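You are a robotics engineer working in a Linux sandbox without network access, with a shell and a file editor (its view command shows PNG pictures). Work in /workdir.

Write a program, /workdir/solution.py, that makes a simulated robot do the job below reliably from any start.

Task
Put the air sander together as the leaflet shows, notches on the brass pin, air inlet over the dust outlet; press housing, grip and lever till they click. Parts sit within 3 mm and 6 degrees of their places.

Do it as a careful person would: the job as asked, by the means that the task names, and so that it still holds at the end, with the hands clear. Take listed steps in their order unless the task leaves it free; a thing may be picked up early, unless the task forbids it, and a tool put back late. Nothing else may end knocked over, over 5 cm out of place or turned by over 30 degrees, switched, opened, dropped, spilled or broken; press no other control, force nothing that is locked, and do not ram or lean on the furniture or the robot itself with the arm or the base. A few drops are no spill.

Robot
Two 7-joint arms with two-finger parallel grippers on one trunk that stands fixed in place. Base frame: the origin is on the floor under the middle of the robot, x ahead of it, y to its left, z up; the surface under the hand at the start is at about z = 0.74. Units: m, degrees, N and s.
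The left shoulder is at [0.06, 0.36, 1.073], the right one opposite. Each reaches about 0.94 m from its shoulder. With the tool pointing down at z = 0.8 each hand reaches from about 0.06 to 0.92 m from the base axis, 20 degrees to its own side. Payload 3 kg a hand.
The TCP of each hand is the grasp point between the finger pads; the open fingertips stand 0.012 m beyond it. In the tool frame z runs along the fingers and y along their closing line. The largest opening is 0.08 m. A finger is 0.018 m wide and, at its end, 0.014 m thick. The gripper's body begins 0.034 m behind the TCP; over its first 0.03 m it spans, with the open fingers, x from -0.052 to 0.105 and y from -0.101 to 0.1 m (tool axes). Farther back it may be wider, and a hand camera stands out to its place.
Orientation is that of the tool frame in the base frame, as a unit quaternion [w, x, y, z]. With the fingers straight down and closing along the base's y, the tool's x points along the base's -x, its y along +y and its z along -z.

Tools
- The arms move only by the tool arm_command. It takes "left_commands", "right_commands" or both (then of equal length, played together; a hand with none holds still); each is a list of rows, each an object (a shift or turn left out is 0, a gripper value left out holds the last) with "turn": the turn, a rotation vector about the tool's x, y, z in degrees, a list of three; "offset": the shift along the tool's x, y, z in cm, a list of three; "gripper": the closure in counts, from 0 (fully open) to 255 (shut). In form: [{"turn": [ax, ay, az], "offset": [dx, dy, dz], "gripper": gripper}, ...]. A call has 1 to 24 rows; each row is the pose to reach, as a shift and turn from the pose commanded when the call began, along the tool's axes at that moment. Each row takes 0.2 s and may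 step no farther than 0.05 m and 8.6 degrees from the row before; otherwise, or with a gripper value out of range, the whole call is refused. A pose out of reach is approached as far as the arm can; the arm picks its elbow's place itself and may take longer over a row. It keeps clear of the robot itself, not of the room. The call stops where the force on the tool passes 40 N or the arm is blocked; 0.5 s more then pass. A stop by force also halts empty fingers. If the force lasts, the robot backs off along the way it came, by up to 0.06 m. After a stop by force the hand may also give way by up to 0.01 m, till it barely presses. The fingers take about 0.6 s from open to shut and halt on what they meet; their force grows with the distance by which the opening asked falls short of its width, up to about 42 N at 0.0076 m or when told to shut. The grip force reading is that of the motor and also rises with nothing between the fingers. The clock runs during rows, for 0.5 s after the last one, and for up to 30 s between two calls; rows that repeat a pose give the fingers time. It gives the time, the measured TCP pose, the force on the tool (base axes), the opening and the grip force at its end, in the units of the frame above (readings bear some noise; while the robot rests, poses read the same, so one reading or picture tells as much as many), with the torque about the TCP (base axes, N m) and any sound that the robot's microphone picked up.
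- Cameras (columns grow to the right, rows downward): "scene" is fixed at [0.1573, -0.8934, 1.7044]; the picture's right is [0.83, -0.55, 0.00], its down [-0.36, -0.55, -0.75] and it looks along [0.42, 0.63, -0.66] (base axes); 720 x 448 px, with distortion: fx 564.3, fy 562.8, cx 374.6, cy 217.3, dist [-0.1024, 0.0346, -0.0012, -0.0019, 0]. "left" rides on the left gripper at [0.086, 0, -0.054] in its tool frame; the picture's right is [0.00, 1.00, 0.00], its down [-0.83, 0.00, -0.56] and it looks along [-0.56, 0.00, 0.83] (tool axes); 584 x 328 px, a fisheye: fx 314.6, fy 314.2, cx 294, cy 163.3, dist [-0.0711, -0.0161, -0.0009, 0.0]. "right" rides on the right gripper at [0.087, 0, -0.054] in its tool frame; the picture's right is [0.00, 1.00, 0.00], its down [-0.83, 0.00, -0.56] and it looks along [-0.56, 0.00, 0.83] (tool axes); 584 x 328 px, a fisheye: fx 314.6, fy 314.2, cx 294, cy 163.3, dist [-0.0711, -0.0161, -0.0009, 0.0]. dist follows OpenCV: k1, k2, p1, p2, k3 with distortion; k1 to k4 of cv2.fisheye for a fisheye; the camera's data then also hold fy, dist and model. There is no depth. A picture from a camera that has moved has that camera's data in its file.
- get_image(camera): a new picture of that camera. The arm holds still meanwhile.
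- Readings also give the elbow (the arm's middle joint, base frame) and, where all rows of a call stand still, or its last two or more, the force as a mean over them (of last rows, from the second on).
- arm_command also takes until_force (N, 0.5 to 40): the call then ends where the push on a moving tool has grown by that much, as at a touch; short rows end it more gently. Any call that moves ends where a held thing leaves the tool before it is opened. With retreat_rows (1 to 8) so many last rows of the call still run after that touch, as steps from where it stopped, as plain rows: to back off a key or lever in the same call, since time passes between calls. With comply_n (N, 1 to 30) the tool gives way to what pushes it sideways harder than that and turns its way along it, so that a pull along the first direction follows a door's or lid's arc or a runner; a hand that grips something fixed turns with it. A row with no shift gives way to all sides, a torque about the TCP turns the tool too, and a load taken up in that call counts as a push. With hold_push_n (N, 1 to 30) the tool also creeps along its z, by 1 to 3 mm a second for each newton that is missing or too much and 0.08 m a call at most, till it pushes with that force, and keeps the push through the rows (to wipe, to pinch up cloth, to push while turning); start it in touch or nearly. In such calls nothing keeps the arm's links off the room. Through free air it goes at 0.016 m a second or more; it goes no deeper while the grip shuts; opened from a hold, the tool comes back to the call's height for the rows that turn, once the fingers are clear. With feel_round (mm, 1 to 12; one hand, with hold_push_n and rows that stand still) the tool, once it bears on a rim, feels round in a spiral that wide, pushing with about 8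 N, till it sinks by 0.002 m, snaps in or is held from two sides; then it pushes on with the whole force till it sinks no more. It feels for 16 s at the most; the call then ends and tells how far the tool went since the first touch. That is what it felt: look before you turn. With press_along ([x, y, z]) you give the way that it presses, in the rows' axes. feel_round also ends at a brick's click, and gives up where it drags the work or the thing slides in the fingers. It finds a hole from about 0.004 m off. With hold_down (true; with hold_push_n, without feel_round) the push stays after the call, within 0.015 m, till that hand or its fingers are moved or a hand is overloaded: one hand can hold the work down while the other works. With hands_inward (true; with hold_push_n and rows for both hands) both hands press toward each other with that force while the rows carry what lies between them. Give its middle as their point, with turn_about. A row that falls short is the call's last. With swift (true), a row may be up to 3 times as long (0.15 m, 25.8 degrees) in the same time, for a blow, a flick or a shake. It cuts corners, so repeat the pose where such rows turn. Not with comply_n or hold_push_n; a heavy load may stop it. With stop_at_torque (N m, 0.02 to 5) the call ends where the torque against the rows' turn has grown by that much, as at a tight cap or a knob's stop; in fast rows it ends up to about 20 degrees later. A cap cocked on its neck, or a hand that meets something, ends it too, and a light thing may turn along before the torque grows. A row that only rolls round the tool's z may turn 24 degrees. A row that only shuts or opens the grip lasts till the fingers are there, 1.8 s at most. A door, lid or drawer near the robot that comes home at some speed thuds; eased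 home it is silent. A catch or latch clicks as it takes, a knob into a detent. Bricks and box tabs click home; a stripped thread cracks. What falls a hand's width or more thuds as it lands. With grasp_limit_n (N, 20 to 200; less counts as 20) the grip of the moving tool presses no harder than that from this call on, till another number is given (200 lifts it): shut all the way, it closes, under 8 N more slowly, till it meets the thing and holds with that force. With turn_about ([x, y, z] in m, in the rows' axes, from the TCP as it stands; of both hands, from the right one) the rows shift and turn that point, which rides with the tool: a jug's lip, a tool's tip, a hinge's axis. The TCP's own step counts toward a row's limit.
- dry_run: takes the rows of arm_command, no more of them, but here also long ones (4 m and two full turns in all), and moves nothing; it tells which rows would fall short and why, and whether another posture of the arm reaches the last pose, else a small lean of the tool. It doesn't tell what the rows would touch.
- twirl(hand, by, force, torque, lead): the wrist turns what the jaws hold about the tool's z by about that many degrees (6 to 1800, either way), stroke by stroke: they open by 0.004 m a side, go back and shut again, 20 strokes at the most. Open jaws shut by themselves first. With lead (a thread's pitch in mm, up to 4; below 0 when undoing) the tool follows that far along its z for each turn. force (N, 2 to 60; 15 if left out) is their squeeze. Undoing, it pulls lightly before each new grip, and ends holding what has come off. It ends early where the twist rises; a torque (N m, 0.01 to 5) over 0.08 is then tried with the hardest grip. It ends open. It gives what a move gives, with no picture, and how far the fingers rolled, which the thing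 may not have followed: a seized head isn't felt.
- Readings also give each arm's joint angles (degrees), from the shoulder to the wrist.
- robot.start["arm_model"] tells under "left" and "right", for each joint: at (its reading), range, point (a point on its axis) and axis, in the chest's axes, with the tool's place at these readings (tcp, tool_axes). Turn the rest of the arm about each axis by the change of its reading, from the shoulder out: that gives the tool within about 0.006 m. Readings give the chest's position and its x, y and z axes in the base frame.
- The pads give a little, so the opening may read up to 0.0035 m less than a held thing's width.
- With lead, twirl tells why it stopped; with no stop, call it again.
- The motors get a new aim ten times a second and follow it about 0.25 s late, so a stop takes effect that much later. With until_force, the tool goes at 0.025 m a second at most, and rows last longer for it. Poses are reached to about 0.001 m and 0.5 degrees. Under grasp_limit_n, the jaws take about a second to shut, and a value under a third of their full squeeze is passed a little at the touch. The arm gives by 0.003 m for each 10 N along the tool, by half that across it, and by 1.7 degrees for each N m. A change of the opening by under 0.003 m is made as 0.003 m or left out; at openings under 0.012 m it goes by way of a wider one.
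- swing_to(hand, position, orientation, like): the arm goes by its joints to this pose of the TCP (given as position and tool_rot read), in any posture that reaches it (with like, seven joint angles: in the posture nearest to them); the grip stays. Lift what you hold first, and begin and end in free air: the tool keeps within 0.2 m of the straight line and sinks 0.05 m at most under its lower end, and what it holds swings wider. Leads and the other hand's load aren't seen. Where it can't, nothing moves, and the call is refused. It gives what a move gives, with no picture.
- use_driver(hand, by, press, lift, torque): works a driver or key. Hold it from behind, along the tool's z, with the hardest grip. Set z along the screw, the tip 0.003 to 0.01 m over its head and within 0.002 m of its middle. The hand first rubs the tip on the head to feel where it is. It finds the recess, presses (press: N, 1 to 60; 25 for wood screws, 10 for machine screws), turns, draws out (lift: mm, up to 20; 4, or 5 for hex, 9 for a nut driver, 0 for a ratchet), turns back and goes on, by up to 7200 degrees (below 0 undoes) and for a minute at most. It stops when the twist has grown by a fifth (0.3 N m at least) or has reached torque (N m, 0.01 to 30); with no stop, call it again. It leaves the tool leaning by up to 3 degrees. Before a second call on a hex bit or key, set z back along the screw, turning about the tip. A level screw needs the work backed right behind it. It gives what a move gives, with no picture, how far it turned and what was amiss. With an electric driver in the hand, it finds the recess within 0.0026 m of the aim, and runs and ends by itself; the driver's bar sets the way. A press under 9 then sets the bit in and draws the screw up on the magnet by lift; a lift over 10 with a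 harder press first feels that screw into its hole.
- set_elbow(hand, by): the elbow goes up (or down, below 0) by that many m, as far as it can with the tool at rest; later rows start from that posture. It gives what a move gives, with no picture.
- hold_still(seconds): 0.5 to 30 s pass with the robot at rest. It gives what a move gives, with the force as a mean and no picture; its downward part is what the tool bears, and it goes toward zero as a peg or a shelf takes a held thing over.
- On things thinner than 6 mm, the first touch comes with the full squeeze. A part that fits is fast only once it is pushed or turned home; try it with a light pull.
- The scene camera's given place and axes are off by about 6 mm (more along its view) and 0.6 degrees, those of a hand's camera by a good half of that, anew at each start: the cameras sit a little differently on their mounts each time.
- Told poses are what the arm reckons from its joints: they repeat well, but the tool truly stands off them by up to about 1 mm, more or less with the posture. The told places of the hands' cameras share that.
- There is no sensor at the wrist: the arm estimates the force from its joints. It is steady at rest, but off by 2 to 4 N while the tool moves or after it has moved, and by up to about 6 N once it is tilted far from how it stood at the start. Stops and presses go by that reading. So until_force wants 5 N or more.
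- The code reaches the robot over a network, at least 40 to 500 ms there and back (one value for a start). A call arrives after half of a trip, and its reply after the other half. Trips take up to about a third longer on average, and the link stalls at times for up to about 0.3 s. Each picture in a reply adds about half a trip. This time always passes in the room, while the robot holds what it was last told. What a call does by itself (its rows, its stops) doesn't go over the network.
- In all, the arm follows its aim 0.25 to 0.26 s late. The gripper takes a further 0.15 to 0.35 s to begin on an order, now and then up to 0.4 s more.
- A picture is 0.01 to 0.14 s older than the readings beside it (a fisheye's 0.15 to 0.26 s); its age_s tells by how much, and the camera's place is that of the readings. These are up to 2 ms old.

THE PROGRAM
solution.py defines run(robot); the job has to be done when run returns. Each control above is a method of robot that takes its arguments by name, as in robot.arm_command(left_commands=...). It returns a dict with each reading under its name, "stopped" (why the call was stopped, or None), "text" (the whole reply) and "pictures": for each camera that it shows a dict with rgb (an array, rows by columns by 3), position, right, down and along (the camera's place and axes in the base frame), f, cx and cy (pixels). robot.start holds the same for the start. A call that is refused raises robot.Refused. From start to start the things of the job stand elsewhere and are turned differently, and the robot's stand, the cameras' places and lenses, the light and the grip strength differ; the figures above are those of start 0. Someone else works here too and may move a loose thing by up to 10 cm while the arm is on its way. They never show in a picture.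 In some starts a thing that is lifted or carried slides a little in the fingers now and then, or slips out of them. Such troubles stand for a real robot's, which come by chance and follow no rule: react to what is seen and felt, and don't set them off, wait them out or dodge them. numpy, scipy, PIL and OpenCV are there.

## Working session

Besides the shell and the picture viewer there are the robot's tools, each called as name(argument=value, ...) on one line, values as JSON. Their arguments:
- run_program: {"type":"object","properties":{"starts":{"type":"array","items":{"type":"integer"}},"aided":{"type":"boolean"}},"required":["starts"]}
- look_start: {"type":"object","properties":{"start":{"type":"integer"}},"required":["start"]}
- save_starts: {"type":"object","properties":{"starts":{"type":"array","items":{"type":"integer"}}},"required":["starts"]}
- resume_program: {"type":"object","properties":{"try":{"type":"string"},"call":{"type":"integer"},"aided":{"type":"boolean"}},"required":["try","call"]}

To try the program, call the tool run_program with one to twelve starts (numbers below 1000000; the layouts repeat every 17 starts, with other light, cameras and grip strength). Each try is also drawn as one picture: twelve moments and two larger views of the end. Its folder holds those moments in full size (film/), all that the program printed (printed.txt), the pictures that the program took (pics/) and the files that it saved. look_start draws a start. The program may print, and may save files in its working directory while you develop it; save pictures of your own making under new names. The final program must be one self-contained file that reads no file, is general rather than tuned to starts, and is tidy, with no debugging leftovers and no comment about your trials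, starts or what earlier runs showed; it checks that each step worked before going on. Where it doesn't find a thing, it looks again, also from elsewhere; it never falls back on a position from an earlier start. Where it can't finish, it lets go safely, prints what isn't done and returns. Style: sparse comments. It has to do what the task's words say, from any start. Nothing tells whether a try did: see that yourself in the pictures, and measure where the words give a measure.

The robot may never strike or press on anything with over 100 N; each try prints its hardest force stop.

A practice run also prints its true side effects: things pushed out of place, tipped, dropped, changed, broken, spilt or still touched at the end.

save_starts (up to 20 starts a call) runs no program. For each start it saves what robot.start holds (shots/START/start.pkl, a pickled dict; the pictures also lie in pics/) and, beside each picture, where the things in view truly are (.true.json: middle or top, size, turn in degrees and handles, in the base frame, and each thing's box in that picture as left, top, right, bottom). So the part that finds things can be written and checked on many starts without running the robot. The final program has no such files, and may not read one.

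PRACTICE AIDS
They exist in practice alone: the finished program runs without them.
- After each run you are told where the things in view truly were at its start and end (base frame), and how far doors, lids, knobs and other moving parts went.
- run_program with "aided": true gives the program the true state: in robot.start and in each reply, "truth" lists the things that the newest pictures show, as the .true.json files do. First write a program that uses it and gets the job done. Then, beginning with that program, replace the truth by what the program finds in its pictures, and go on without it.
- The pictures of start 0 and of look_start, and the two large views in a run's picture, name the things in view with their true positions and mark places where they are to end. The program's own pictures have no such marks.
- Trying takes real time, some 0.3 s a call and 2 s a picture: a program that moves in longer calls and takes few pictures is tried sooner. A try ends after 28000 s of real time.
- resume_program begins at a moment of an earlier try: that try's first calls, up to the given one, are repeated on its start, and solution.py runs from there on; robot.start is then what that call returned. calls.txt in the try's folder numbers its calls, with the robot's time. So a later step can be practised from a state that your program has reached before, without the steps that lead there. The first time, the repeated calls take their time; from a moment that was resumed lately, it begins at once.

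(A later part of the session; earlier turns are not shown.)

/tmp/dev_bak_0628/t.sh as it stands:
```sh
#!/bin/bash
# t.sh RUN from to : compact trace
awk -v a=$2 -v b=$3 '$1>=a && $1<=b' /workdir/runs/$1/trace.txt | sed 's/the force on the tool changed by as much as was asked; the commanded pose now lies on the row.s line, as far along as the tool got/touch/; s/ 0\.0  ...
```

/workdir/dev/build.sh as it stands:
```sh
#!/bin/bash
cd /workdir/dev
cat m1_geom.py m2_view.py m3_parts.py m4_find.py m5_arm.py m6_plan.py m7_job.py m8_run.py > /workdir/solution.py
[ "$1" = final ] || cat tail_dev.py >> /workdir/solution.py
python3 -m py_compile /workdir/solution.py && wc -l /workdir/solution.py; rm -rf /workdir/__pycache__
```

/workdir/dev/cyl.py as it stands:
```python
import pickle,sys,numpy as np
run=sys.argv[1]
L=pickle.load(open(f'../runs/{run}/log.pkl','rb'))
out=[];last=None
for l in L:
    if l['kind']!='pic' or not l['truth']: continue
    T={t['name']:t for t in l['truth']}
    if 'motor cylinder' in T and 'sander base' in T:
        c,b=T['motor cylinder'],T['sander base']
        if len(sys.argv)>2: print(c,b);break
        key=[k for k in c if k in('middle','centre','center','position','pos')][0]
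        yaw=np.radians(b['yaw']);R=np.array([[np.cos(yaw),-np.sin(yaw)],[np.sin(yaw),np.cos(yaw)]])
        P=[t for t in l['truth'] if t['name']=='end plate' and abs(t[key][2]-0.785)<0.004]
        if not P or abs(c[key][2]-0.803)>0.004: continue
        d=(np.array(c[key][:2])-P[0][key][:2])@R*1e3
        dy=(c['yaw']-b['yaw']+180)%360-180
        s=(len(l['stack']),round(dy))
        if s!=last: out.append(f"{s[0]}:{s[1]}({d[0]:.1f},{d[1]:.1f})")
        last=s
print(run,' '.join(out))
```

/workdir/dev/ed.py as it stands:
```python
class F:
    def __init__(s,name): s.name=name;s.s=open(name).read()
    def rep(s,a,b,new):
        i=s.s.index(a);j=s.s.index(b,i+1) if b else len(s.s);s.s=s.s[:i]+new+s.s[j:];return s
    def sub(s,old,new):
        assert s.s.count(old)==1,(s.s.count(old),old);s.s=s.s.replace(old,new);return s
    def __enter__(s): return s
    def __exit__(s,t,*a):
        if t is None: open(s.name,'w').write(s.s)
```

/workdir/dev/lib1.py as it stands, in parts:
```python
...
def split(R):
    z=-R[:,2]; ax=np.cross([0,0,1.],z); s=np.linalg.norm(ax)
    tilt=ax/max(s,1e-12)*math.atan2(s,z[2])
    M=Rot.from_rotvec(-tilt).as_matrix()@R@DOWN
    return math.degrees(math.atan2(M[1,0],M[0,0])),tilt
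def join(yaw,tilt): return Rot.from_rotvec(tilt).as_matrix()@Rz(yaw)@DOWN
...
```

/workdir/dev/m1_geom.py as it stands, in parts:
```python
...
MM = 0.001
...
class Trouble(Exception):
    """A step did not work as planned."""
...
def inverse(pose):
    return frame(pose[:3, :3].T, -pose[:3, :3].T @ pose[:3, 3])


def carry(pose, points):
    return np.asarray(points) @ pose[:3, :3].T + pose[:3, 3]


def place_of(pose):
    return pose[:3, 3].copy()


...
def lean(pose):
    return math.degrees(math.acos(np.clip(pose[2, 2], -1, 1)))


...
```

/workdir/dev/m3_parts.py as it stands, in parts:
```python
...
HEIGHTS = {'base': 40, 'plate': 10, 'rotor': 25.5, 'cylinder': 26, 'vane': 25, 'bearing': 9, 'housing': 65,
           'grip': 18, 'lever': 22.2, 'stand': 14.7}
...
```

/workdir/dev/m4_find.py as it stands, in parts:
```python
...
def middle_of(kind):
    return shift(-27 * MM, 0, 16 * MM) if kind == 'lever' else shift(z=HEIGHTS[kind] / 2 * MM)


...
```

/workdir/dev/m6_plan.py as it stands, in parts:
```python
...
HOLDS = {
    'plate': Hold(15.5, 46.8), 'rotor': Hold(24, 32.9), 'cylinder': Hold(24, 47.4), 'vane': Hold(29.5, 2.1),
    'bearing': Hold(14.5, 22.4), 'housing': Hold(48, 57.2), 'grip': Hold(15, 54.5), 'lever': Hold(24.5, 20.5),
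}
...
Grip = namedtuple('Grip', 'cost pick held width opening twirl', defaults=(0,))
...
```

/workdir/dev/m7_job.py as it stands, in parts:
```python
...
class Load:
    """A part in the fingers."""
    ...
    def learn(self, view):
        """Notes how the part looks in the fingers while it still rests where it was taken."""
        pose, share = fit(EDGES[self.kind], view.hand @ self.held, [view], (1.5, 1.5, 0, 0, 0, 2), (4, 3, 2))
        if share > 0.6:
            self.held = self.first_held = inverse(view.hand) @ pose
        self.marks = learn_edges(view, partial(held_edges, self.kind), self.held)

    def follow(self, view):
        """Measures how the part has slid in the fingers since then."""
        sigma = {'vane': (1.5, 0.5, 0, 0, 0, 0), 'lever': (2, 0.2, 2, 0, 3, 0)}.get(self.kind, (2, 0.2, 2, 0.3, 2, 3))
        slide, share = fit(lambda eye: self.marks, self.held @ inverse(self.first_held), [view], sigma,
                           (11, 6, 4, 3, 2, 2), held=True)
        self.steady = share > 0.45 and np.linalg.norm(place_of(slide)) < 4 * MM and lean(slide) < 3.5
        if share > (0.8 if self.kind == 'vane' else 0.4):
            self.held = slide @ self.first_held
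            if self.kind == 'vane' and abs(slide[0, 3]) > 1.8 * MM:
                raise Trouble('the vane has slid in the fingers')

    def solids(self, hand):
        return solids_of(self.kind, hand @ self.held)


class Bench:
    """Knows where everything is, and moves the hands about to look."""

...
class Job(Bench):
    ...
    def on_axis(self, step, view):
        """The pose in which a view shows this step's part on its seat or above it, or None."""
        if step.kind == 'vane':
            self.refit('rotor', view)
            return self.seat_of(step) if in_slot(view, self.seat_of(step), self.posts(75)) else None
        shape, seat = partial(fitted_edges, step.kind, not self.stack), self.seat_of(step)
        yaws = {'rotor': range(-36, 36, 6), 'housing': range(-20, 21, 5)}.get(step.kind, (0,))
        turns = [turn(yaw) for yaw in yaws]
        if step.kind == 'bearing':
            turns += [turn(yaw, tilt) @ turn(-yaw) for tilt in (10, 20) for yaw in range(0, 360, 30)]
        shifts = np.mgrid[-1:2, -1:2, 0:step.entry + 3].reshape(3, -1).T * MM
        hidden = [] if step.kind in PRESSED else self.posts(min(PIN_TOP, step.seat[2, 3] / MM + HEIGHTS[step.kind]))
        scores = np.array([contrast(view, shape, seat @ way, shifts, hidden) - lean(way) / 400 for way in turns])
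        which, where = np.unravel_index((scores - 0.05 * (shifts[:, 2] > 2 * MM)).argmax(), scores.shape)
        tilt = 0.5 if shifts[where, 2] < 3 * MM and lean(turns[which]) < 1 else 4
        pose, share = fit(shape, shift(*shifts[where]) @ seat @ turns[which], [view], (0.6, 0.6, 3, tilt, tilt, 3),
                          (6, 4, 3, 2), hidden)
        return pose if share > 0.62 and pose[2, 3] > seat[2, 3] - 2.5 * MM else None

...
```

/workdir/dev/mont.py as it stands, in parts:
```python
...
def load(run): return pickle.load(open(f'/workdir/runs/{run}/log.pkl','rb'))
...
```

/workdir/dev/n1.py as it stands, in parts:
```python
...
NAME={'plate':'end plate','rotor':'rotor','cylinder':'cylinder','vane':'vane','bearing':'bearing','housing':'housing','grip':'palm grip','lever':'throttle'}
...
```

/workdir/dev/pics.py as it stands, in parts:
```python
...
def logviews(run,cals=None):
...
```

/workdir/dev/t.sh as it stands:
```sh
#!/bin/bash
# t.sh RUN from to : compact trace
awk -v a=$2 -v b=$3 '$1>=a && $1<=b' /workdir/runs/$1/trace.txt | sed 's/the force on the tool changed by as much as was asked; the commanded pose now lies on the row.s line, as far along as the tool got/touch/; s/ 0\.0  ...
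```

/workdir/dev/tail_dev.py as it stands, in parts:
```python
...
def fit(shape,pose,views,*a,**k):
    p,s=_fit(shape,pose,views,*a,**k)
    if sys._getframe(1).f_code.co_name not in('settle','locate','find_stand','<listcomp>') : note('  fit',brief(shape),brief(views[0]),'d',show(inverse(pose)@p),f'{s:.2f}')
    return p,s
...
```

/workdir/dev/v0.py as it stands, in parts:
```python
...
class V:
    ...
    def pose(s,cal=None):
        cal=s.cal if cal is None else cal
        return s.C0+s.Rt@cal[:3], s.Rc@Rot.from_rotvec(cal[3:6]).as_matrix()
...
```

```bash
cd /workdir/dev; cat > e4.py <<'EOF'
from ed import F
with F('m7_job.py') as f:
    f.rep("    def follow(self, view):","    def solids(self, hand):",'''    def follow(self, view):
        """Measures how the part has shifted in the fingers since then; its weight mostly makes it slide downward."""
        measure = partial(fit, lambda eye: self.marks, self.held @ inverse(self.first_held), [view],
                          reaches=(11, 6, 4, 3, 2, 2), held=True)
        vane = self.kind == 'vane'
        slide, share = measure((1.5, 0.5, 0, 0, 0, 0) if vane else (1, 0.2, 3, 0, 3, 0) if self.kind == 'lever'
                               else (0.7, 0.2, 4, 0.3, 2, 3))
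        if vane and slide[0, 3] < -1.1 * MM:
            slide, share = measure((0, 0.5, 3, 0, 0, 0))
        self.steady = share > 0.45 and np.linalg.norm(place_of(slide)) < 6 * MM and lean(slide) < 3.5
        if share > (0.8 if vane else 0.4):
            self.held = slide @ self.first_held
            overlap = self.held[2, 3] / MM + HEIGHTS[self.kind] + 12
            if overlap < 3.5 or (vane and slide[0, 3] > 1.8 * MM):
                raise Trouble(f'the {self.kind} has slid in the fingers')

''')
    f.sub("return pose if share > 0.62 and pose[2, 3] > seat[2, 3] - 2.5 * MM else None",
          "return pose if share > (0.45 if step.kind == 'bearing' else 0.62) and pose[2, 3] > seat[2, 3] - 2.5 * MM else None")
EOF
python3 e4.py; ./build.sh; cat sv.py | head -8; cat > sl2.py <<'EOF'
from n1 import *
run=sys.argv[1]
V=logviews(run);L={l['n']:l for l in pickle.load(open(f'../runs/{run}/log.pkl','rb')) if l['kind']=='pic'}
vs=list(V.values())
for a,v in zip(vs,vs[1:]):
    if not(v.tag.endswith('aim_point') and L[v.n]['load'] and (a.tag.endswith('pick') or a.tag.endswith('grasp'))): continue
    kind,held=L[v.n]['load']
    def rel(v):
        c=[(t,np.array(t['centre'])) for t in v.truth if NAME[kind] in t['name'] and 'stand' not in t['name'] and 'rest' not in t['name'] and not(kind=='rotor' and 'vane' in t['name'])]
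        if not c: return None
        t,c=min(c,key=lambda e:np.linalg.norm(e[1]-place_of(v.hand)))
        return carry(inverse(v.hand),c)*1e3
    g=Grip(0,inverse(held),held,HOLDS[kind].width,50)
    if kind!='vane':
        if not L[a.n]['load']: continue
        ld=Load(kind,L[a.n]['load'][1],g);ld.learn(a);was=rel(a)
    else: ld=Load(kind,held,g);was=place_of(held@middle_of(kind))*1e3
    now=rel(v)
    if now is None or was is None: continue
    old,s0=fit(lambda eye: ld.marks,np.eye(4),[v],{'vane': (1.5, 0.5, 0, 0, 0, 0), 'lever': (2, 0.2, 2, 0, 3, 0)}.get(kind, (2, 0.2, 2, 0.3, 2, 3)),(11, 6, 4, 3, 2, 2), held=True)
    msg=''
    try: ld.follow(v)
    except Trouble as t: msg='SLID'
    m=middle_of(kind);d=lambda s:(place_of(s@ld.first_held@m)-place_of(ld.first_held@m))*1e3
    print(run,v.n,kind,*np.round(np.r_[(now-was)[[0,2]],d(old)[[0,2]],d(ld.held@inverse(ld.first_held))[[0,2]]],2),int(ld.steady),msg)
EOF
for r in ../runs/024_* ../runs/023_* ../runs/017_*; do python3 sl2.py $(basename $r) 2>/dev/null; done > sl2.txt; awk '$5<-1.8 || $NF=="SLID"' sl2.txt; awk '$5>=-1.8{n[$3]++;a[$3]+=$6^2;b[$3]+=$8^2;c[$3]+=$9^2;e[$3]+=($6-$4)^2;f[$3]+=($8-$4)^2}END{for(k in n)print k,n[k],"rms old x",sqrt(a[k]/n[k]),"new x",sqrt(b[k]/n[k]),"new z",sqrt(c[k]/n[k]),"err old",sqrt(e[k]/n[k]),"new",sqrt(f[k]/n[k])}' sl2.txt
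```

```text
2347 /workdir/solution.py
import glob
from pics import *
src=open('/workdir/dev/ex6.py').read();exec(src[:src.index('def calibrate')])
def survey_of(s):
    run=glob.glob(f'/workdir/runs/01[12]_start{s}')[0].split('/')[-1]
    V=list(logviews(run).values());L=pickle.load(open(f'/workdir/runs/{run}/log.pkl','rb'))
    T={}
    for t in L[-1]['truth']+[t for v in V for t in v.truth]:
024_start51 131 rotor 0.46 -2.8 -0.19 -2.38 0.03 -2.58 1 
024_start51 212 vane 0.46 -1.86 -1.29 0.0 -0.0 -1.4 1 
024_start54 160 cylinder 0.55 -5.3 -1.33 -2.91 0.02 -4.94 1 
024_start54 478 housing -0.39 -2.07 -1.62 -0.24 -1.15 -0.46 1 
024_start57 258 vane -0.06 -2.15 -2.38 0.0 0.0 -2.84 1 
024_start59 378 vane -0.09 -2.51 -2.03 0.0 0.0 -2.38 1 
024_start61 395 bearing -0.82 -4.2 -1.07 -3.05 0.0 -3.87 1 SLID
023_start23 696 bearing 0.74 -2.4 -0.4 -0.87 -0.03 -1.11 1 
023_start27 248 cylinder -1.97 -9.2 -1.47 -1.62 0.0 -0.0 0 
017_start10 174 cylinder 1.31 -3.49 1.26 -3.59 1.1 -3.47 1 
017_start10 1431 grip -0.6 -6.0 -2.88 -2.57 -0.15 -6.29 0 
017_start11 251 vane 0.62 -2.01 -1.25 0.0 -0.0 -1.35 1 
017_start13 239 vane 0.32 -2.01 -0.65 0.0 0.0 0.0 1 
017_start3 483 vane -0.93 -2.34 -2.1 0.0 0.0 -2.44 1 
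017_start3 542 vane -0.98 -2.99 -1.96 0.0 0.0 -2.26 1 
017_start7 1457 grip 0.32 -6.2 -2.66 -2.58 -0.15 -6.0 1 
017_start7 1759 grip 0.57 -7.8 -3.36 -3.11 -0.18 -7.47 0 
rotor 34 rms old x 0.372207 new x 0.105733 new z 0.570578 err old 0.584113 new 0.713071
vane 202 rms old x 0.500878 new x 0.448223 new z 0.203036 err old 0.655844 new 0.631618
plate 63 rms old x 0.309662 new x 0.130615 new z 0.300143 err old 0.753858 new 0.769235
bearing 26 rms old x 0.204187 new x 0.108362 new z 0.0974285 err old 0.49715 new 0.461819
cylinder 34 rms old x 0.327041 new x 0.151977 new z 0.265092 err old 0.704872 new 0.679063
lever 26 rms old x 0.428315 new x 0.179486 new z 0.9168 err old 1.07043 new 1.2674
grip 53 rms old x 0.135751 new x 0.0542009 new z 0.22716 err old 0.483544 new 0.46909
housing 28 rms old x 0.296021 new x 0.234977 new z 0.648699 err old 0.84888 new 0.817
```

```bash
cd /workdir/dev; cat > e5.py <<'EOF'
from ed import F
with F('m7_job.py') as f:
    f.rep("        vane = self.kind == 'vane'\n","        self.steady =",'''        vane = self.kind == 'vane'
        sigma = {'vane': (1.5, 0.5, 0, 0, 0, 0), 'lever': (2, 0.2, 2, 0, 3, 0)}.get(self.kind, (2, 0.2, 2, 0.3, 2, 3))
        slide, share = measure(sigma)
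        if slide[0 if vane else 2, 3] < -1.1 * MM:
            slide, share = measure((0.4, sigma[1], 4, *sigma[3:]))
''')
    f.sub('''"""Measures how the part has shifted in the fingers since then; its weight mostly makes it slide downward."""''',
          '''"""Measures how the part has shifted in the fingers since then; a large shift is mostly a slide downward."""''')
EOF
python3 e5.py; ./build.sh; for r in ../runs/024_* ../runs/023_* ../runs/017_*; do python3 sl2.py $(basename $r) 2>/dev/null; done > sl2.txt; awk '$5<-1.8 || $NF=="SLID"' sl2.txt; awk '$5>=-1.8{n[$3]++;a[$3]+=$6^2;b[$3]+=$8^2;c[$3]+=$9^2;e[$3]+=($6-$4)^2;f[$3]+=($8-$4)^2}END{for(k in n)print k,n[k],"err old",sqrt(e[k]/n[k]),"new",sqrt(f[k]/n[k])}' sl2.txt; for r in 52 58 62; do python3 cyl.py 024_start$r | tr ' ' '\n' | tail -5 | tr '\n' ' '; grep -A4 "> advance housing" ../runs/024_start$r/trace.txt | head -0; echo; done; a=$(grep "align_cylinder" ../runs/024_start52/trace.txt | head -1 | awk '{print $1}'); ./t.sh 024_start52 $((a-2)) $((a+25))
```

```text
2347 /workdir/solution.py
024_start51 131 rotor 0.46 -2.8 -0.19 -2.38 0.08 -2.62 1 
024_start51 212 vane 0.46 -1.86 -1.29 0.0 -0.02 -1.39 1 
024_start54 160 cylinder 0.55 -5.3 -1.33 -2.91 -0.04 -4.88 1 
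024_start54 478 housing -0.39 -2.07 -1.62 -0.24 -1.62 -0.24 1 
024_start57 258 vane -0.06 -2.15 -2.38 0.0 -0.04 -2.82 1 
024_start59 378 vane -0.09 -2.51 -2.03 0.0 -0.03 -2.37 1 
024_start61 395 bearing -0.82 -4.2 -1.07 -3.05 0.04 -3.9 1 SLID
023_start23 696 bearing 0.74 -2.4 -0.4 -0.87 -0.4 -0.87 1 
023_start27 248 cylinder -1.97 -9.2 -1.47 -1.62 0.0 -0.0 0 
017_start10 174 cylinder 1.31 -3.49 1.26 -3.59 0.69 -3.18 1 
017_start10 1431 grip -0.6 -6.0 -2.88 -2.57 -0.05 -6.41 0 
017_start11 251 vane 0.62 -2.01 -1.25 0.0 -0.02 -1.34 1 
017_start13 239 vane 0.32 -2.01 -0.65 0.0 0.0 0.0 1 
017_start3 483 vane -0.93 -2.34 -2.1 0.0 -0.03 -2.43 1 
017_start3 542 vane -0.98 -2.99 -1.96 0.0 -0.03 -2.25 1 
017_start7 1457 grip 0.32 -6.2 -2.66 -2.58 -0.02 -6.17 0 
017_start7 1759 grip 0.57 -7.8 -3.36 -3.11 -0.02 -7.69 0 
rotor 34 err old 0.584113 new 0.705172
vane 202 err old 0.655844 new 0.631505
plate 63 err old 0.753858 new 0.753858
bearing 26 err old 0.49715 new 0.49715
cylinder 34 err old 0.704872 new 0.704872
lever 26 err old 1.07043 new 1.18982
grip 53 err old 0.483544 new 0.481916
housing 28 err old 0.84888 new 0.830015
10:0(-1.0,-0.1) 10:1(-1.1,0.9) 11:1(-1.0,-0.1) 12:1(0.0,0.0) 12:0(0.0,0.0) 
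8:-1(0.0,0.0) 9:-1(0.0,0.0) 10:-1(0.0,0.0) 11:0(-0.1,-1.0) 12:0(0.0,0.0) 
8:1(0.0,0.0) 9:1(0.0,0.0) 10:1(0.0,0.0) 11:1(0.0,0.0) 12:1(0.9,-0.5) 
 402 settle housing -> ([432.05 -171.39 740.00 | -106.5] 0.91)
 402 > align_cylinder 
 407 fit base_edges view407 d [-0.12 -0.04 0.00 | 0.0] 1.00
 410 = lower 2.50 7 [ 0 0 1000] -> 0.30
 413 > pick housing[432.05 -171.39 740.00 | -106.5] left Grip([0.00 0.00 48.00 | -40.0] w57/80 c3.9 0)
 418 settle housing -> ([432.50 -171.73 740.00 | -106.8] 0.90)
 421 = lower 2.50 7 [ 0 0 1000] -> -0.00
 423 fit housing_edges view423 d [0.23 0.14 0.00 | -0.1] 1.00
 424 > insert left housing 0
```

run_program(starts=[63,64,65,66,67,68,69,70,71,72,73,74], aided=true)

```text
start 63: the program ran to its end; ended at 870 s after 510 calls; force stops 0; side effects: none; picture: runs/026_start63/film.png
truly, at the start (base frame, m): sander base middle [0.607, -0.075, 0.788], turned 178.0 degrees; end plate middle [0.496, 0.106, 0.745], turned -156.0 degrees; end plate middle [0.744, 0.016, 0.745], turned 126.0 degrees; motor cylinder middle [0.71, 0.143, 0.753], turned 126.0 degrees; slotted rotor middle [0.789, 0.249, 0.753], turned -116.0 degrees; rotor vane middle [0.762, -0.063, 0.759], turned -92.0 degrees; rotor vane middle [0.761, -0.103, 0.759], turned -92.0 degrees; rotor vane middle [0.759, -0.143, 0.759], turned -92.0 degrees; rotor vane middle [0.757, -0.183, 0.759], turned -92.0 degrees; rotor vane middle [0.756, -0.223, 0.759], turned -92.0 degrees; ball bearing middle [0.58, 0.056, 0.744], turned 143.0 degrees; sander housing middle [0.657, -0.222, 0.774], turned -1.0 degrees; palm grip middle [0.48, 0.279, 0.749], turned 131.0 degrees; throttle lever middle [0.441, -0.257, 0.746], turned 8.0 degrees; lever rest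 middle [0.7, -0.335, 0.747], turned -90.0 degrees; vane stand middle [0.759, -0.143, 0.747], turned -92.0 degrees
truly, at the end (base frame, m): sander base middle [0.608, -0.075, 0.788], turned 178.0 degrees; sander housing middle [0.591, -0.074, 0.814], turned 179.0 degrees; palm grip middle [0.619, -0.075, 0.842], turned 129.0 degrees; throttle lever middle [0.597, -0.074, 0.852], turned 179.0 degrees
the sander is assembled
calls 510 clock 869.7

start 64: the program ran to its end; ended at 1031 s after 565 calls; force stops 0; side effects: none; picture: runs/026_start64/film.png
truly, at the start (base frame, m): sander base middle [0.581, -0.029, 0.788], turned -176.0 degrees; end plate middle [0.429, 0.094, 0.745], turned -142.0 degrees; end plate middle [0.411, -0.002, 0.745], turned 150.0 degrees; motor cylinder middle [0.628, 0.264, 0.753], turned -72.0 degrees; slotted rotor middle [0.595, -0.225, 0.753], turned 45.0 degrees; rotor vane middle [0.706, -0.143, 0.759], turned -99.0 degrees; rotor vane middle [0.699, -0.182, 0.759], turned -99.0 degrees; rotor vane middle [0.693, -0.222, 0.759], turned -99.0 degrees; rotor vane middle [0.687, -0.261, 0.759], turned -99.0 degrees; rotor vane middle [0.68, -0.301, 0.759], turned -99.0 degrees; ball bearing middle [0.416, 0.16, 0.744], turned -133.0 degrees; sander housing middle [0.419, -0.294, 0.774], turned 114.0 degrees; palm grip middle [0.468, 0.287, 0.749], turned 103.0 degrees; throttle lever middle [0.38, -0.161, 0.746], turned 97.0 degrees; lever rest middle [0.6, -0.335, 0.747], turned -90.0 degrees; vane stand middle [0.693, -0.222, 0.747], turned -99.0 degrees
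truly, at the end (base frame, m): sander base middle [0.581, -0.029, 0.788], turned -176.0 degrees; sander housing middle [0.565, -0.031, 0.814], turned -175.0 degrees; palm grip middle [0.593, -0.029, 0.842], turned 107.0 degrees; throttle lever middle [0.571, -0.031, 0.852], turned -176.0 degrees; lever rest middle [0.6, -0.335, 0.747], turned -90.0 degrees
the cylinder has slipped out of the fingers
the plate has slipped out of the fingers
the sander is assembled
calls 565 clock 1031.0

start 65: the program ran to its end; ended at 1176 s after 666 calls; force stops 0; side effects: none; picture: runs/026_start65/film.png
truly, at the start (base frame, m): sander base middle [0.675, -0.044, 0.788], turned -103.0 degrees; end plate middle [0.646, 0.106, 0.745], turned 151.0 degrees; end plate middle [0.801, 0.011, 0.745], turned 36.0 degrees; motor cylinder middle [0.901, 0.27, 0.753], turned 105.0 degrees; slotted rotor middle [0.857, 0.092, 0.753], turned 51.0 degrees; rotor vane middle [0.825, -0.191, 0.759], turned -81.0 degrees; rotor vane middle [0.831, -0.231, 0.759], turned -81.0 degrees; rotor vane middle [0.837, -0.27, 0.759], turned -81.0 degrees; rotor vane middle [0.843, -0.31, 0.759], turned -81.0 degrees; rotor vane middle [0.85, -0.349, 0.759], turned -81.0 degrees; ball bearing middle [0.738, 0.071, 0.744], turned -4.0 degrees; sander housing middle [0.656, -0.23, 0.774], turned 57.0 degrees; palm grip middle [0.563, 0.151, 0.749], turned -178.0 degrees; throttle lever middle [0.641, -0.402, 0.746], turned 124.0 degrees; lever rest middle [0.75, -0.385, 0.747], turned -90.0 degrees; vane stand middle [0.837, -0.27, 0.747], turned -81.0 degrees
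truly, at the end (base frame, m): sander base middle [0.676, -0.044, 0.788], turned -103.0 degrees; end plate middle [0.678, -0.032, 0.785], turned -103.0 degrees; end plate middle [0.679, -0.032, 0.821], turned -103.0 degrees; motor cylinder middle [0.679, -0.032, 0.803], turned -104.0 degrees; ball bearing middle [0.679, -0.032, 0.831], turned -17.0 degrees; sander housing middle [0.672, -0.06, 0.814], turned -104.0 degrees; palm grip middle [0.678, -0.032, 0.842], turned 172.0 degrees; throttle lever middle [0.673, -0.054, 0.852], turned -104.0 degrees
the fingers missed the plate
the sander is assembled
calls 666 clock 1176.0

start 66: the program ran to its end; ended at 1245 s after 760 calls; force stops 0; side effects: none; picture: runs/026_start66/film.png
truly, at the start (base frame, m): sander base middle [0.698, 0.005, 0.788], turned -93.0 degrees; end plate middle [0.548, -0.017, 0.745], turned -145.0 degrees; end plate middle [0.723, 0.219, 0.745], turned 156.0 degrees; motor cylinder middle [0.617, 0.261, 0.753], turned -70.0 degrees; slotted rotor middle [0.56, 0.055, 0.753], turned 88.0 degrees; rotor vane middle [0.827, -0.112, 0.759], turned -85.0 degrees; rotor vane middle [0.83, -0.152, 0.759], turned -85.0 degrees; rotor vane middle [0.833, -0.192, 0.759], turned -85.0 degrees; rotor vane middle [0.837, -0.231, 0.759], turned -85.0 degrees; rotor vane middle [0.84, -0.271, 0.759], turned -85.0 degrees; ball bearing middle [0.835, 0.07, 0.744], turned -122.0 degrees; sander housing middle [0.609, -0.173, 0.774], turned 114.0 degrees; palm grip middle [0.739, 0.336, 0.749], turned 12.0 degrees; throttle lever middle [0.631, -0.33, 0.746], turned -12.0 degrees; lever rest middle [0.75, -0.285, 0.747], turned -90.0 degrees; vane stand middle [0.833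, -0.192, 0.747], turned -85.0 degrees
truly, at the end (base frame, m): sander base middle [0.698, 0.005, 0.788], turned -92.0 degrees; sander housing middle [0.698, -0.012, 0.814], turned -91.0 degrees; palm grip middle [0.699, 0.016, 0.842], turned -24.0 degrees; throttle lever middle [0.698, -0.006, 0.852], turned -90.0 degrees
the lower end plate does not go on
the plate is not where it was
the vane has slipped out of the fingers
the housing has slipped out of the fingers
the grip has slipped out of the fingers
the sander is assembled
calls 760 clock 1245.2

start 67: the program ran to its end; ended at 1009 s after 539 calls; force stops 0; side effects: none; picture: runs/026_start67/film.png
truly, at the start (base frame, m): sander base middle [0.612, -0.091, 0.788], turned -91.0 degrees; end plate middle [0.78, 0.055, 0.745], turned 110.0 degrees; end plate middle [0.659, 0.202, 0.745], turned -84.0 degrees; motor cylinder middle [0.494, -0.099, 0.753], turned 56.0 degrees; slotted rotor middle [0.728, -0.05, 0.753], turned -104.0 degrees; rotor vane middle [0.751, -0.188, 0.759], turned -87.0 degrees; rotor vane middle [0.753, -0.228, 0.759], turned -87.0 degrees; rotor vane middle [0.755, -0.268, 0.759], turned -87.0 degrees; rotor vane middle [0.758, -0.308, 0.759], turned -87.0 degrees; rotor vane middle [0.76, -0.348, 0.759], turned -87.0 degrees; ball bearing middle [0.761, 0.227, 0.744], turned 128.0 degrees; sander housing middle [0.491, -0.252, 0.774], turned 155.0 degrees; palm grip middle [0.688, 0.068, 0.749], turned -132.0 degrees; throttle lever middle [0.788, -0.09, 0.746], turned -78.0 degrees; lever rest middle [0.65, -0.335, 0.747], turned -90.0 degrees; vane stand middle [0.755, -0.268, 0.747], turned -87.0 degrees
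truly, at the end (base frame, m): sander base middle [0.613, -0.091, 0.788], turned -91.0 degrees; end plate middle [0.613, -0.08, 0.821], turned -91.0 degrees; end plate middle [0.613, -0.08, 0.785], turned -90.0 degrees; motor cylinder middle [0.613, -0.08, 0.803], turned -91.0 degrees; ball bearing middle [0.613, -0.08, 0.83], turned 82.0 degrees; sander housing middle [0.612, -0.108, 0.814], turned -91.0 degrees; palm grip middle [0.613, -0.08, 0.842], turned -133.0 degrees; throttle lever middle [0.612, -0.102, 0.852], turned -91.0 degrees
the sander is assembled
calls 539 clock 1009.0

start 68: the program ran to its end; ended at 1079 s after 656 calls; force stops 0; side effects: none; picture: runs/026_start68/film.png
truly, at the start (base frame, m): sander base middle [0.656, -0.051, 0.788], turned -99.0 degrees; end plate middle [0.563, 0.099, 0.745], turned -100.0 degrees; end plate middle [0.541, 0.342, 0.745], turned 62.0 degrees; motor cylinder middle [0.654, 0.23, 0.753], turned -79.0 degrees; slotted rotor middle [0.746, 0.102, 0.753], turned -36.0 degrees; rotor vane middle [0.789, -0.114, 0.759], turned -89.0 degrees; rotor vane middle [0.79, -0.154, 0.759], turned -89.0 degrees; rotor vane middle [0.791, -0.194, 0.759], turned -89.0 degrees; rotor vane middle [0.792, -0.234, 0.759], turned -89.0 degrees; rotor vane middle [0.792, -0.274, 0.759], turned -89.0 degrees; ball bearing middle [0.737, 0.24, 0.744], turned 42.0 degrees; sander housing middle [0.502, -0.186, 0.774], turned 83.0 degrees; palm grip middle [0.802, 0.321, 0.749], turned 60.0 degrees; throttle lever middle [0.832, -0.37, 0.746], turned 162.0 degrees; lever rest middle [0.7, -0.285, 0.747], turned -90.0 degrees; vane stand middle [0.791, -0.194, 0.747], turned -89.0 degrees
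truly, at the end (base frame, m): sander base middle [0.657, -0.052, 0.788], turned -99.0 degrees; sander housing middle [0.654, -0.069, 0.814], turned -99.0 degrees; palm grip middle [0.659, -0.04, 0.842], turned 51.0 degrees; throttle lever middle [0.655, -0.062, 0.852], turned -99.0 degrees
the vane 4 does not go on
the sander is assembled
calls 656 clock 1078.9

start 69: the program ran to its end; ended at 1181 s after 640 calls; force stops 0; side effects: none; picture: runs/026_start69/film.png
truly, at the start (base frame, m): sander base middle [0.404, 0.088, 0.788], turned 85.0 degrees; end plate middle [0.752, 0.33, 0.745], turned 152.0 degrees; end plate middle [0.583, 0.157, 0.745], turned -105.0 degrees; motor cylinder middle [0.482, 0.285, 0.753], turned 42.0 degrees; slotted rotor middle [0.725, 0.231, 0.753], turned -118.0 degrees; rotor vane middle [0.671, -0.01, 0.759], turned -85.0 degrees; rotor vane middle [0.674, -0.05, 0.759], turned -85.0 degrees; rotor vane middle [0.677, -0.09, 0.759], turned -85.0 degrees; rotor vane middle [0.681, -0.13, 0.759], turned -85.0 degrees; rotor vane middle [0.684, -0.17, 0.759], turned -85.0 degrees; ball bearing middle [0.408, 0.255, 0.744], turned -19.0 degrees; sander housing middle [0.424, -0.199, 0.774], turned -107.0 degrees; palm grip middle [0.61, 0.336, 0.749], turned 19.0 degrees; throttle lever middle [0.652, -0.332, 0.746], turned 0.0 degrees; vane stand middle [0.677, -0.09, 0.747], turned -85.0 degrees; lever rest middle [0.6, -0.235, 0.747], turned -90.0 degrees
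truly, at the end (base frame, m): sander base middle [0.405, 0.088, 0.788], turned 85.0 degrees; sander housing middle [0.407, 0.105, 0.814], turned 85.0 degrees; palm grip middle [0.404, 0.076, 0.842], turned -31.0 degrees; throttle lever middle [0.406, 0.098, 0.852], turned 84.0 degrees
the plate is not where it was
the plate has slipped out of the fingers
the cylinder has slipped out of the fingers
the plate has slipped out of the fingers
the sander is assembled
calls 640 clock 1180.4

start 70: the program ran to its end; ended at 875 s after 529 calls; force stops 0; side effects: none; picture: runs/026_start70/film.png
truly, at the start (base frame, m): sander base middle [0.495, -0.155, 0.788], turned -135.0 degrees; end plate middle [0.376, 0.228, 0.745], turned -152.0 degrees; end plate middle [0.626, 0.077, 0.745], turned -8.0 degrees; motor cylinder middle [0.392, 0.05, 0.753], turned -110.0 degrees; slotted rotor middle [0.592, -0.014, 0.753], turned 92.0 degrees; rotor vane middle [0.701, -0.225, 0.759], turned -92.0 degrees; rotor vane middle [0.699, -0.265, 0.759], turned -92.0 degrees; rotor vane middle [0.698, -0.305, 0.759], turned -92.0 degrees; rotor vane middle [0.697, -0.345, 0.759], turned -92.0 degrees; rotor vane middle [0.695, -0.385, 0.759], turned -92.0 degrees; ball bearing middle [0.519, 0.029, 0.744], turned 36.0 degrees; sander housing middle [0.426, -0.353, 0.774], turned 62.0 degrees; palm grip middle [0.731, 0.105, 0.749], turned 139.0 degrees; throttle lever middle [0.673, -0.125, 0.746], turned -157.0 degrees; lever rest middle [0.6, -0.385, 0.747], turned -90.0 degrees; vane stand middle [0.698, -0.305, 0.747], turned -92.0 degrees
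truly, at the end (base frame, m): sander base middle [0.496, -0.155, 0.788], turned -135.0 degrees; sander housing middle [0.484, -0.168, 0.814], turned -134.0 degrees; palm grip middle [0.504, -0.147, 0.842], turned 95.0 degrees; throttle lever middle [0.489, -0.163, 0.852], turned -134.0 degrees; lever rest middle [0.6, -0.385, 0.747], turned -90.0 degrees
the sander is assembled
calls 529 clock 874.8

start 71: the program ran to its end; ended at 888 s after 568 calls; force stops 0; side effects: none; picture: runs/026_start71/film.png
truly, at the start (base frame, m): sander base middle [0.507, 0.096, 0.788], turned -49.0 degrees; end plate middle [0.799, 0.306, 0.745], turned -41.0 degrees; end plate middle [0.565, 0.25, 0.745], turned -25.0 degrees; motor cylinder middle [0.646, 0.044, 0.753], turned 97.0 degrees; slotted rotor middle [0.485, 0.319, 0.753], turned 104.0 degrees; rotor vane middle [0.751, -0.129, 0.759], turned -89.0 degrees; rotor vane middle [0.751, -0.169, 0.759], turned -89.0 degrees; rotor vane middle [0.751, -0.209, 0.759], turned -89.0 degrees; rotor vane middle [0.752, -0.249, 0.759], turned -89.0 degrees; rotor vane middle [0.752, -0.289, 0.759], turned -89.0 degrees; ball bearing middle [0.639, 0.131, 0.744], turned 48.0 degrees; sander housing middle [0.7, -0.04, 0.774], turned -4.0 degrees; palm grip middle [0.741, 0.212, 0.749], turned -156.0 degrees; throttle lever middle [0.614, -0.204, 0.746], turned 101.0 degrees; lever rest middle [0.65, -0.285, 0.747], turned -90.0 degrees; vane stand middle [0.751, -0.209, 0.747], turned -89.0 degrees
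truly, at the end (base frame, m): sander base middle [0.441, 0.104, 0.788], turned -50.0 degrees; sander housing middle [0.452, 0.091, 0.814], turned -51.0 degrees; palm grip middle [0.434, 0.113, 0.842], turned -162.0 degrees; throttle lever middle [0.448, 0.096, 0.852], turned -52.0 degrees
the base is not where it was
the sander is assembled
calls 568 clock 887.9

start 72: the program ran to its end; ended at 859 s after 526 calls; force stops 0; side effects: none; picture: runs/026_start72/film.png
truly, at the start (base frame, m): sander base middle [0.422, 0.062, 0.788], turned 167.0 degrees; end plate middle [0.794, 0.375, 0.745], turned -135.0 degrees; end plate middle [0.484, 0.426, 0.745], turned -61.0 degrees; motor cylinder middle [0.555, 0.32, 0.753], turned -99.0 degrees; slotted rotor middle [0.69, 0.153, 0.753], turned -17.0 degrees; rotor vane middle [0.661, 0.003, 0.759], turned -120.0 degrees; rotor vane middle [0.641, -0.031, 0.759], turned -120.0 degrees; rotor vane middle [0.621, -0.066, 0.759], turned -120.0 degrees; rotor vane middle [0.601, -0.101, 0.759], turned -120.0 degrees; rotor vane middle [0.582, -0.135, 0.759], turned -120.0 degrees; ball bearing middle [0.631, 0.21, 0.744], turned 143.0 degrees; sander housing middle [0.376, -0.119, 0.774], turned -162.0 degrees; palm grip middle [0.689, 0.313, 0.749], turned 5.0 degrees; throttle lever middle [0.683, -0.244, 0.746], turned -11.0 degrees; vane stand middle [0.621, -0.066, 0.747], turned -120.0 degrees; lever rest middle [0.6, -0.235, 0.747], turned -90.0 degrees
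truly, at the end (base frame, m): sander base middle [0.423, 0.061, 0.788], turned 166.0 degrees; sander housing middle [0.406, 0.066, 0.814], turned 166.0 degrees; palm grip middle [0.434, 0.059, 0.842], turned 4.0 degrees; throttle lever middle [0.413, 0.064, 0.852], turned 165.0 degrees
the grip is not where it was
the sander is assembled
calls 526 clock 858.9

start 73: the program ran to its end; ended at 1040 s after 590 calls; force stops 0; side effects: none; picture: runs/026_start73/film.png
truly, at the start (base frame, m): sander base middle [0.511, 0.048, 0.788], turned -85.0 degrees; end plate middle [0.712, 0.266, 0.745], turned -48.0 degrees; end plate middle [0.696, 0.445, 0.745], turned -6.0 degrees; motor cylinder middle [0.778, 0.179, 0.753], turned 28.0 degrees; slotted rotor middle [0.643, 0.176, 0.753], turned 172.0 degrees; rotor vane middle [0.802, -0.06, 0.759], turned -92.0 degrees; rotor vane middle [0.801, -0.1, 0.759], turned -92.0 degrees; rotor vane middle [0.799, -0.14, 0.759], turned -92.0 degrees; rotor vane middle [0.798, -0.18, 0.759], turned -92.0 degrees; rotor vane middle [0.796, -0.22, 0.759], turned -92.0 degrees; ball bearing middle [0.633, 0.263, 0.744], turned -158.0 degrees; sander housing middle [0.725, 0.068, 0.774], turned 88.0 degrees; palm grip middle [0.543, 0.2, 0.749], turned 13.0 degrees; throttle lever middle [0.64, 0.044, 0.746], turned -105.0 degrees; lever rest middle [0.7, -0.235, 0.747], turned -90.0 degrees; vane stand middle [0.799, -0.14, 0.747], turned -92.0 degrees
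truly, at the end (base frame, m): sander base middle [0.511, 0.048, 0.788], turned -85.0 degrees; sander housing middle [0.513, 0.031, 0.814], turned -85.0 degrees; palm grip middle [0.51, 0.059, 0.842], turned -23.0 degrees; throttle lever middle [0.512, 0.037, 0.852], turned -85.0 degrees
the grip is not where it was
the sander is assembled
calls 590 clock 1039.9

start 74: the program ran to its end; ended at 1194 s after 672 calls; force stops 1, the hardest at 40 N; side effects: none; picture: runs/026_start74/film.png
truly, at the start (base frame, m): sander base middle [0.653, 0.038, 0.788], turned -84.0 degrees; end plate middle [0.768, 0.02, 0.745], turned -166.0 degrees; end plate middle [0.492, 0.168, 0.745], turned 178.0 degrees; motor cylinder middle [0.734, 0.19, 0.753], turned 32.0 degrees; slotted rotor middle [0.588, 0.179, 0.753], turned -70.0 degrees; rotor vane middle [0.83, -0.054, 0.759], turned -88.0 degrees; rotor vane middle [0.831, -0.094, 0.759], turned -88.0 degrees; rotor vane middle [0.832, -0.134, 0.759], turned -88.0 degrees; rotor vane middle [0.833, -0.174, 0.759], turned -88.0 degrees; rotor vane middle [0.834, -0.213, 0.759], turned -88.0 degrees; ball bearing middle [0.713, 0.377, 0.744], turned -119.0 degrees; sander housing middle [0.705, -0.126, 0.774], turned -108.0 degrees; palm grip middle [0.832, 0.316, 0.749], turned -171.0 degrees; throttle lever middle [0.575, -0.202, 0.746], turned -104.0 degrees; lever rest middle [0.75, -0.235, 0.747], turned -90.0 degrees
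truly, at the end (base frame, m): sander base middle [0.654, 0.037, 0.788], turned -84.0 degrees; sander housing middle [0.655, 0.021, 0.814], turned -85.0 degrees; palm grip middle [0.653, 0.049, 0.842], turned 145.0 degrees; throttle lever middle [0.655, 0.027, 0.852], turned -85.0 degrees
the cylinder is not where it was
the left arm was stopped on its way
the sander is assembled
calls 672 clock 1194.2
```

```bash
cd /workdir/dev; cat > fin.py <<'EOF'
import pickle,sys,numpy as np
run=sys.argv[1]
L=pickle.load(open(f'../runs/{run}/log.pkl','rb'))
P=[l for l in L if l['kind']=='pic' and l['truth']]
best={}
for l in P:
    T=l['truth'];b=[t for t in T if t['name']=='sander base']
    if not b or l['base'] is None: continue
    b=b[0];yaw=np.radians(b['yaw']);R=np.array([[np.cos(yaw),-np.sin(yaw)],[np.sin(yaw),np.cos(yaw)]])
    axis=np.array(b['centre'][:2])-R@[0.0117,0];G={}
    for t in T:
        if 'centre' not in t or t['name']=='sander base': continue
        d=(np.array(t['centre'][:2])-axis)@R*1e3
        if np.linalg.norm(d)<50 and 0.77<t['centre'][2]<0.86:
            G.setdefault(t['name'],[]).append((t['centre'][2]*1e3-740,*d,(t['yaw']-b['yaw']+180)%360-180,min(t['tilt'],180-t['tilt']),l['n']))
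    for k,v in G.items():
        if k=='rotor vane':
            for e in v: best[k,round(np.degrees(np.arctan2(e[2],e[1]))/72)]=e
        elif k=='end plate':
            for e in v: best[k,e[0]>60]=e
        else: best[k,0]=v[0]
w=lambda a,p:(a+p/2)%p-p/2
out=[];bad=False
for (k,i),(z,x,y,yaw,tilt,n) in sorted(best.items()):
    if k=='rotor vane': goal,dy=(63,12.4*np.cos(np.radians(72*i)),12.4*np.sin(np.radians(72*i))),w(yaw-72*i,180)
    elif k=='end plate': goal,dy=(81 if i else 45,0,0),yaw
    elif k=='slotted rotor': goal,dy=(63,0,0),w(yaw,72)
    elif k=='motor cylinder': goal,dy=(63,0,0),yaw
    elif k=='ball bearing': goal,dy=(90.5,0,0),0
    elif k=='sander housing': goal,dy=(74,28.7,0),yaw
    elif k=='palm grip': goal,dy=(102,0,0),0
    else: continue
    d=np.linalg.norm(np.array([z,x,y])-goal);out.append(f"{k.split()[-1][:3]}{d:.0f}/{dy:.0f}"+(f't{tilt}' if tilt>2 else '')+('!' if d>2.6 or abs(dy)>4 or tilt>4 else ''))
print(run,len(out),' '.join(out))
EOF
for r in ../runs/026_* ../runs/024_*; do python3 fin.py $(basename $r); done
```

```text
026_start63 12 bea1/0 pla1/1 pla1/0 cyl1/0 gri1/0 van1/1 van3/1! van1/0 van1/1 van1/1 hou0/1 rot1/1
026_start64 12 bea1/0 pla0/0 pla0/-1 cyl0/2 gri0/0 van1/-1 van0/-1 van0/-1 van0/-1 van1/-3 hou1/1 rot0/-1
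026_start65 12 bea1/0 pla1/0 pla1/0 cyl1/-1 gri1/0 van1/0 van1/0 van1/0 van1/0 van0/1 hou1/-1 rot1/0
026_start66 12 bea1/0 pla1/0 pla1/-1 cyl1/-1 gri1/0 van1/-2 van1/-2 van1/-2 van0/-2 van1/-2 hou1/1 rot1/-2
026_start67 12 bea1/0 pla0/1 pla0/0 cyl0/0 gri0/0 van0/1 van1/1 van0/1 van1/0 van1/1 hou1/0 rot0/1
026_start68 12 bea1/0 pla1/0 pla1/0 cyl1/-2 gri1/0 van1/0 van1/0 van0/0 van0/0 van1/0 hou0/0 rot1/0
026_start69 12 bea1/0 pla0/0 pla0/-1 cyl0/-2 gri0/0 van1/0 van1/0 van1/-1 van1/-1 van0/0 hou1/0 rot0/0
026_start70 12 bea1/0 pla1/0 pla1/0 cyl1/0 gri1/0 van1/0 van1/0 van1/0 van1/0 van1/0 hou1/1 rot1/0
026_start71 12 bea1/0 pla1/0 pla1/-1 cyl1/-1 gri1/0 van1/3 van1/0 van2/0 van1/0 van1/0 hou0/-1 rot1/0
026_start72 12 bea1/0 pla1/1 pla1/0 cyl1/0 gri1/0 van1/-1 van1/0 van1/-1 van0/-1 van0/-1 hou1/-1 rot1/0
026_start73 12 bea1/0 pla1/0 pla1/0 cyl1/0 gri1/0 van1/0 van1/0 van1/0 van1/0 van1/0 hou1/0 rot1/0
026_start74 12 bea1/0 pla0/0 pla0/0 cyl0/0 gri0/0 van2/0 van0/0 van1/0 van3/2! van1/0 hou0/0 rot0/0
024_start51 12 bea1/0 pla1/1 pla1/-1 cyl1/3 gri1/0 van1/6! van2/0 van1/1 van2/3 van2/4 hou1/2 rot1/2
024_start52 12 bea1/0 pla0/0 pla0/0 cyl0/0 gri0/0 van2/0 van0/1 van1/1 van2/1 van1/-2 hou1/-1 rot0/0
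024_start53 12 bea1/0 pla0/1 pla1/0 cyl1/0 gri1/0 van1/1 van1/0 van1/0 van2/0 van1/1 hou0/0 rot1/1
024_start54 12 bea1/0 pla0/0 pla1/1 cyl0/0 gri0/0 van1/0 van0/0 van1/0 van2/0 van1/0 hou0/0 rot0/0
024_start55 12 bea1/0 pla1/0 pla1/-1 cyl1/0 gri1/0 van1/-1 van1/-1 van1/-1 van1/-1 van2/-2 hou1/-1 rot1/-1
024_start56 12 bea1/0 pla0/1 pla1/0 cyl1/2 gri0/0 van1/2 van2/1 van1/1 van1/3 van0/2 hou1/1 rot1/2
024_start57 12 bea1/0 pla1/-1 pla1/-1 cyl1/-1 gri1/0 van1/-1 van1/-1 van1/-1 van1/0 van1/0 hou1/-1 rot0/-1
024_start58 12 bea1/0 pla0/0 pla0/1 cyl0/0 gri0/0 van0/1 van0/0 van0/0 van1/0 van1/0 hou1/0 rot0/0
024_start59 12 bea1/0 pla0/0 pla1/0 cyl1/1 gri1/0 van0/0 van0/0 van1/0 van1/0 van2/0 hou0/0 rot1/0
024_start60 12 bea1/0 pla1/0 pla0/0 cyl1/2 gri0/0 van1/-1 van2/0 van0/-1 van2/-2 van1/-1 hou0/0 rot1/0
024_start61 10 bea6/0t20! pla1/-1 pla1/0 cyl1/0 van1/-1 van1/-1 van1/0 van1/0 van1/-2 rot1/0
024_start62 12 bea1/0 pla1/0 pla1/-1 cyl1/1 gri1/0 van1/0 van1/0 van0/0 van1/0 van1/0 hou0/-1 rot1/0
```

```bash
cd /workdir/dev; a=$(grep "stopped on its way" ../runs/026_start74/trace.txt | head -1 | awk '{print $1}'); ./t.sh 026_start74 $((a-30)) $((a+12)) 170; echo; a=$(grep "does not go on" ../runs/026_start68/trace.txt | head -1 | awk '{print $1}'); ./t.sh 026_start68 $((a-45)) $((a+2)) | grep -v base_edges; echo;  a=$(grep "does not go on" ../runs/026_start66/trace.txt | head -1 | awk '{print $1}'); ./t.sh 026_start66 $((a-28)) $((a+2))
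```

```text
 495 settle bearing -> ([713.15 375.66 740.00 | 0.0] 0.82)
 500 = lower 2.50 7 [ 0 0 1000] -> -0.26
 502 fit bearing_edges view502 d [-0.23 0.15 0.00 | -0.0] 0.94
 503 > insert left bearing 45
 510 fit <lambda> view510 d [0.04 -0.01 0.04 | 0.0 -0.3 0.0] 0.69
 510 fit base_edges view510 d [-0.02 0.09 0.00 | 0.0] 1.00
 510 = aim_point -> [651.54 48.18 826.00 | -39.7]
 515 = lower 1.00 13 -> 5.94
 517 > advance bearing
 517 > examine bearing
 518 fit base_edges view518 d [0.27 0.08 0.00 | 0.0] 1.00
 518 fit fitted_edges view518 d [0.03 0.10 -0.26 | -0.0 1.7 -0.5] 1.00
 518 = examine -> [651.75 47.90 830.74 | -84.7 1.7 -0.5]
 518 > press bearing
 520 = lower 1.50 6 -> 8.54
 521 = lower 1.00 30 -> 14.54
 522 ! stopped in row 3 (left hand): the force on the tool passed its limit at 40 N (the readings are from after the stop); the commanded pose is now the measured one
 522 X press Trouble('the left arm was stopped on its way')
 522 X advance Trouble('the left arm was stopped on its way')
 522 > advance bearing
 522 > examine bearing
 526 fit base_edges view526 d [-0.29 0.10 0.00 | -0.0] 0.99
 526 fit fitted_edges view526 d [0.29 -0.00 0.14 | -0.0] 0.97
 526 = examine -> [651.74 47.93 826.14 | -84.7]
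 526 > press bearing
 530 = lower 1.50 6 -> 3.84
 531 = lower 1.00 30 -> 14.74
 532 > advance housing
 532 > inspect housing[709.01 -95.19 740.00 | -108.2]

 282 settle vane -> ([763.39 -234.06 746.30 | 91.2] 1.00)
 282 > pick vane[763.39 -234.06 746.30 | 91.2] right Grip([3.00 0.00 29.50 | 0.0] w2/28 c1.7 0)
 286 settle vane -> ([764.12 -234.37 746.30 | 91.4] 0.90)
 286 foot [764.12 -234.37 746.30 | 91.4] -> [764.12 -234.37 746.30 | 91.4]
 289 = lower 2.50 7 [ 0 0 1000] -> -0.35
 291 > insert right vane 4 0
 297 fit <lambda> view297 d [0.22 -0.09 -0.00 | 0.0] 1.00
 297 fit rotor_edges view297 d [0.07 0.07 0.00 | 0.1] 1.00
 297 = aim_point -> [666.51 -31.42 790.00 | 44.7]
 301 = lower 1.00 7 -> 5.90
 304 fit <lambda> view304 d [0.00 -0.02 -0.00 | 0.0] 1.00
 304 fit rotor_edges view304 d [-0.13 0.06 0.00 | -0.0] 1.00
 304 = aim_point -> [666.91 -31.10 790.00 | 44.7]
 307 = lower 1.00 7 -> 6.80
 310 fit <lambda> view310 d [-1.19 0.00 0.00 | 0.0] 1.00
 310 fit rotor_edges view310 d [0.08 -0.06 0.00 | 0.2] 1.00
 310 = aim_point -> [666.80 -31.36 790.00 | 44.8]
 316 = lower 1.00 7 -> 8.70
 319 fit <lambda> view319 d [-0.07 -0.00 0.00 | 0.0] 1.00
 319 fit rotor_edges view319 d [0.04 -0.03 0.00 | -0.0] 1.00
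 319 = aim_point -> [666.61 -31.47 790.00 | 44.8]
 324 = lower 1.00 7 -> 6.90
 325 X insert Trouble('the vane 4 does not go on')
 325 X advance Trouble('the vane 4 does not go on')
 325 > put_aside right

 82 settle plate -> ([547.99 -17.48 740.00 | -144.9] 1.00)
 82 notch view82 -> ([547.99 -17.48 740.00 | -144.9] 0.18)
 82 > pick plate[547.99 -17.48 740.00 | -144.9] right Grip([0.00 0.00 15.50 | -170.0] w47/68 c0.5 0)
 86 settle plate -> ([547.94 -17.54 740.00 | -143.7] 1.00)
 89 = lower 2.50 7 [ 0 0 1000] -> 0.12
 91 fit plate_edges view91 d [-0.55 -0.11 0.00 | -0.5] 0.93
 92 > insert right lower end plate 0
 97 fit <lambda> view97 d [0.13 0.01 -0.04 | -0.1 0.1 -0.0] 0.87
 97 fit base_edges view97 d [0.10 -0.35 0.00 | 0.0] 1.00
 97 = aim_point -> [697.96 16.37 780.00 | -92.7]
 100 = lower 1.50 13 -> 37.16
 104 fit <lambda> view104 d [-1.11 -0.01 -0.78 | 0.3 0.4 0.0] 0.18
 104 fit base_edges view104 d [-0.20 0.63 0.00 | 0.1] 1.00
 104 = aim_point -> [698.59 16.53 780.00 | -92.7]
 107 = lower 1.50 13 -> 36.86
 109 X insert Trouble('the lower end plate does not go on')
 109 X advance Trouble('the lower end plate does not go on')
 109 > put_aside right
```

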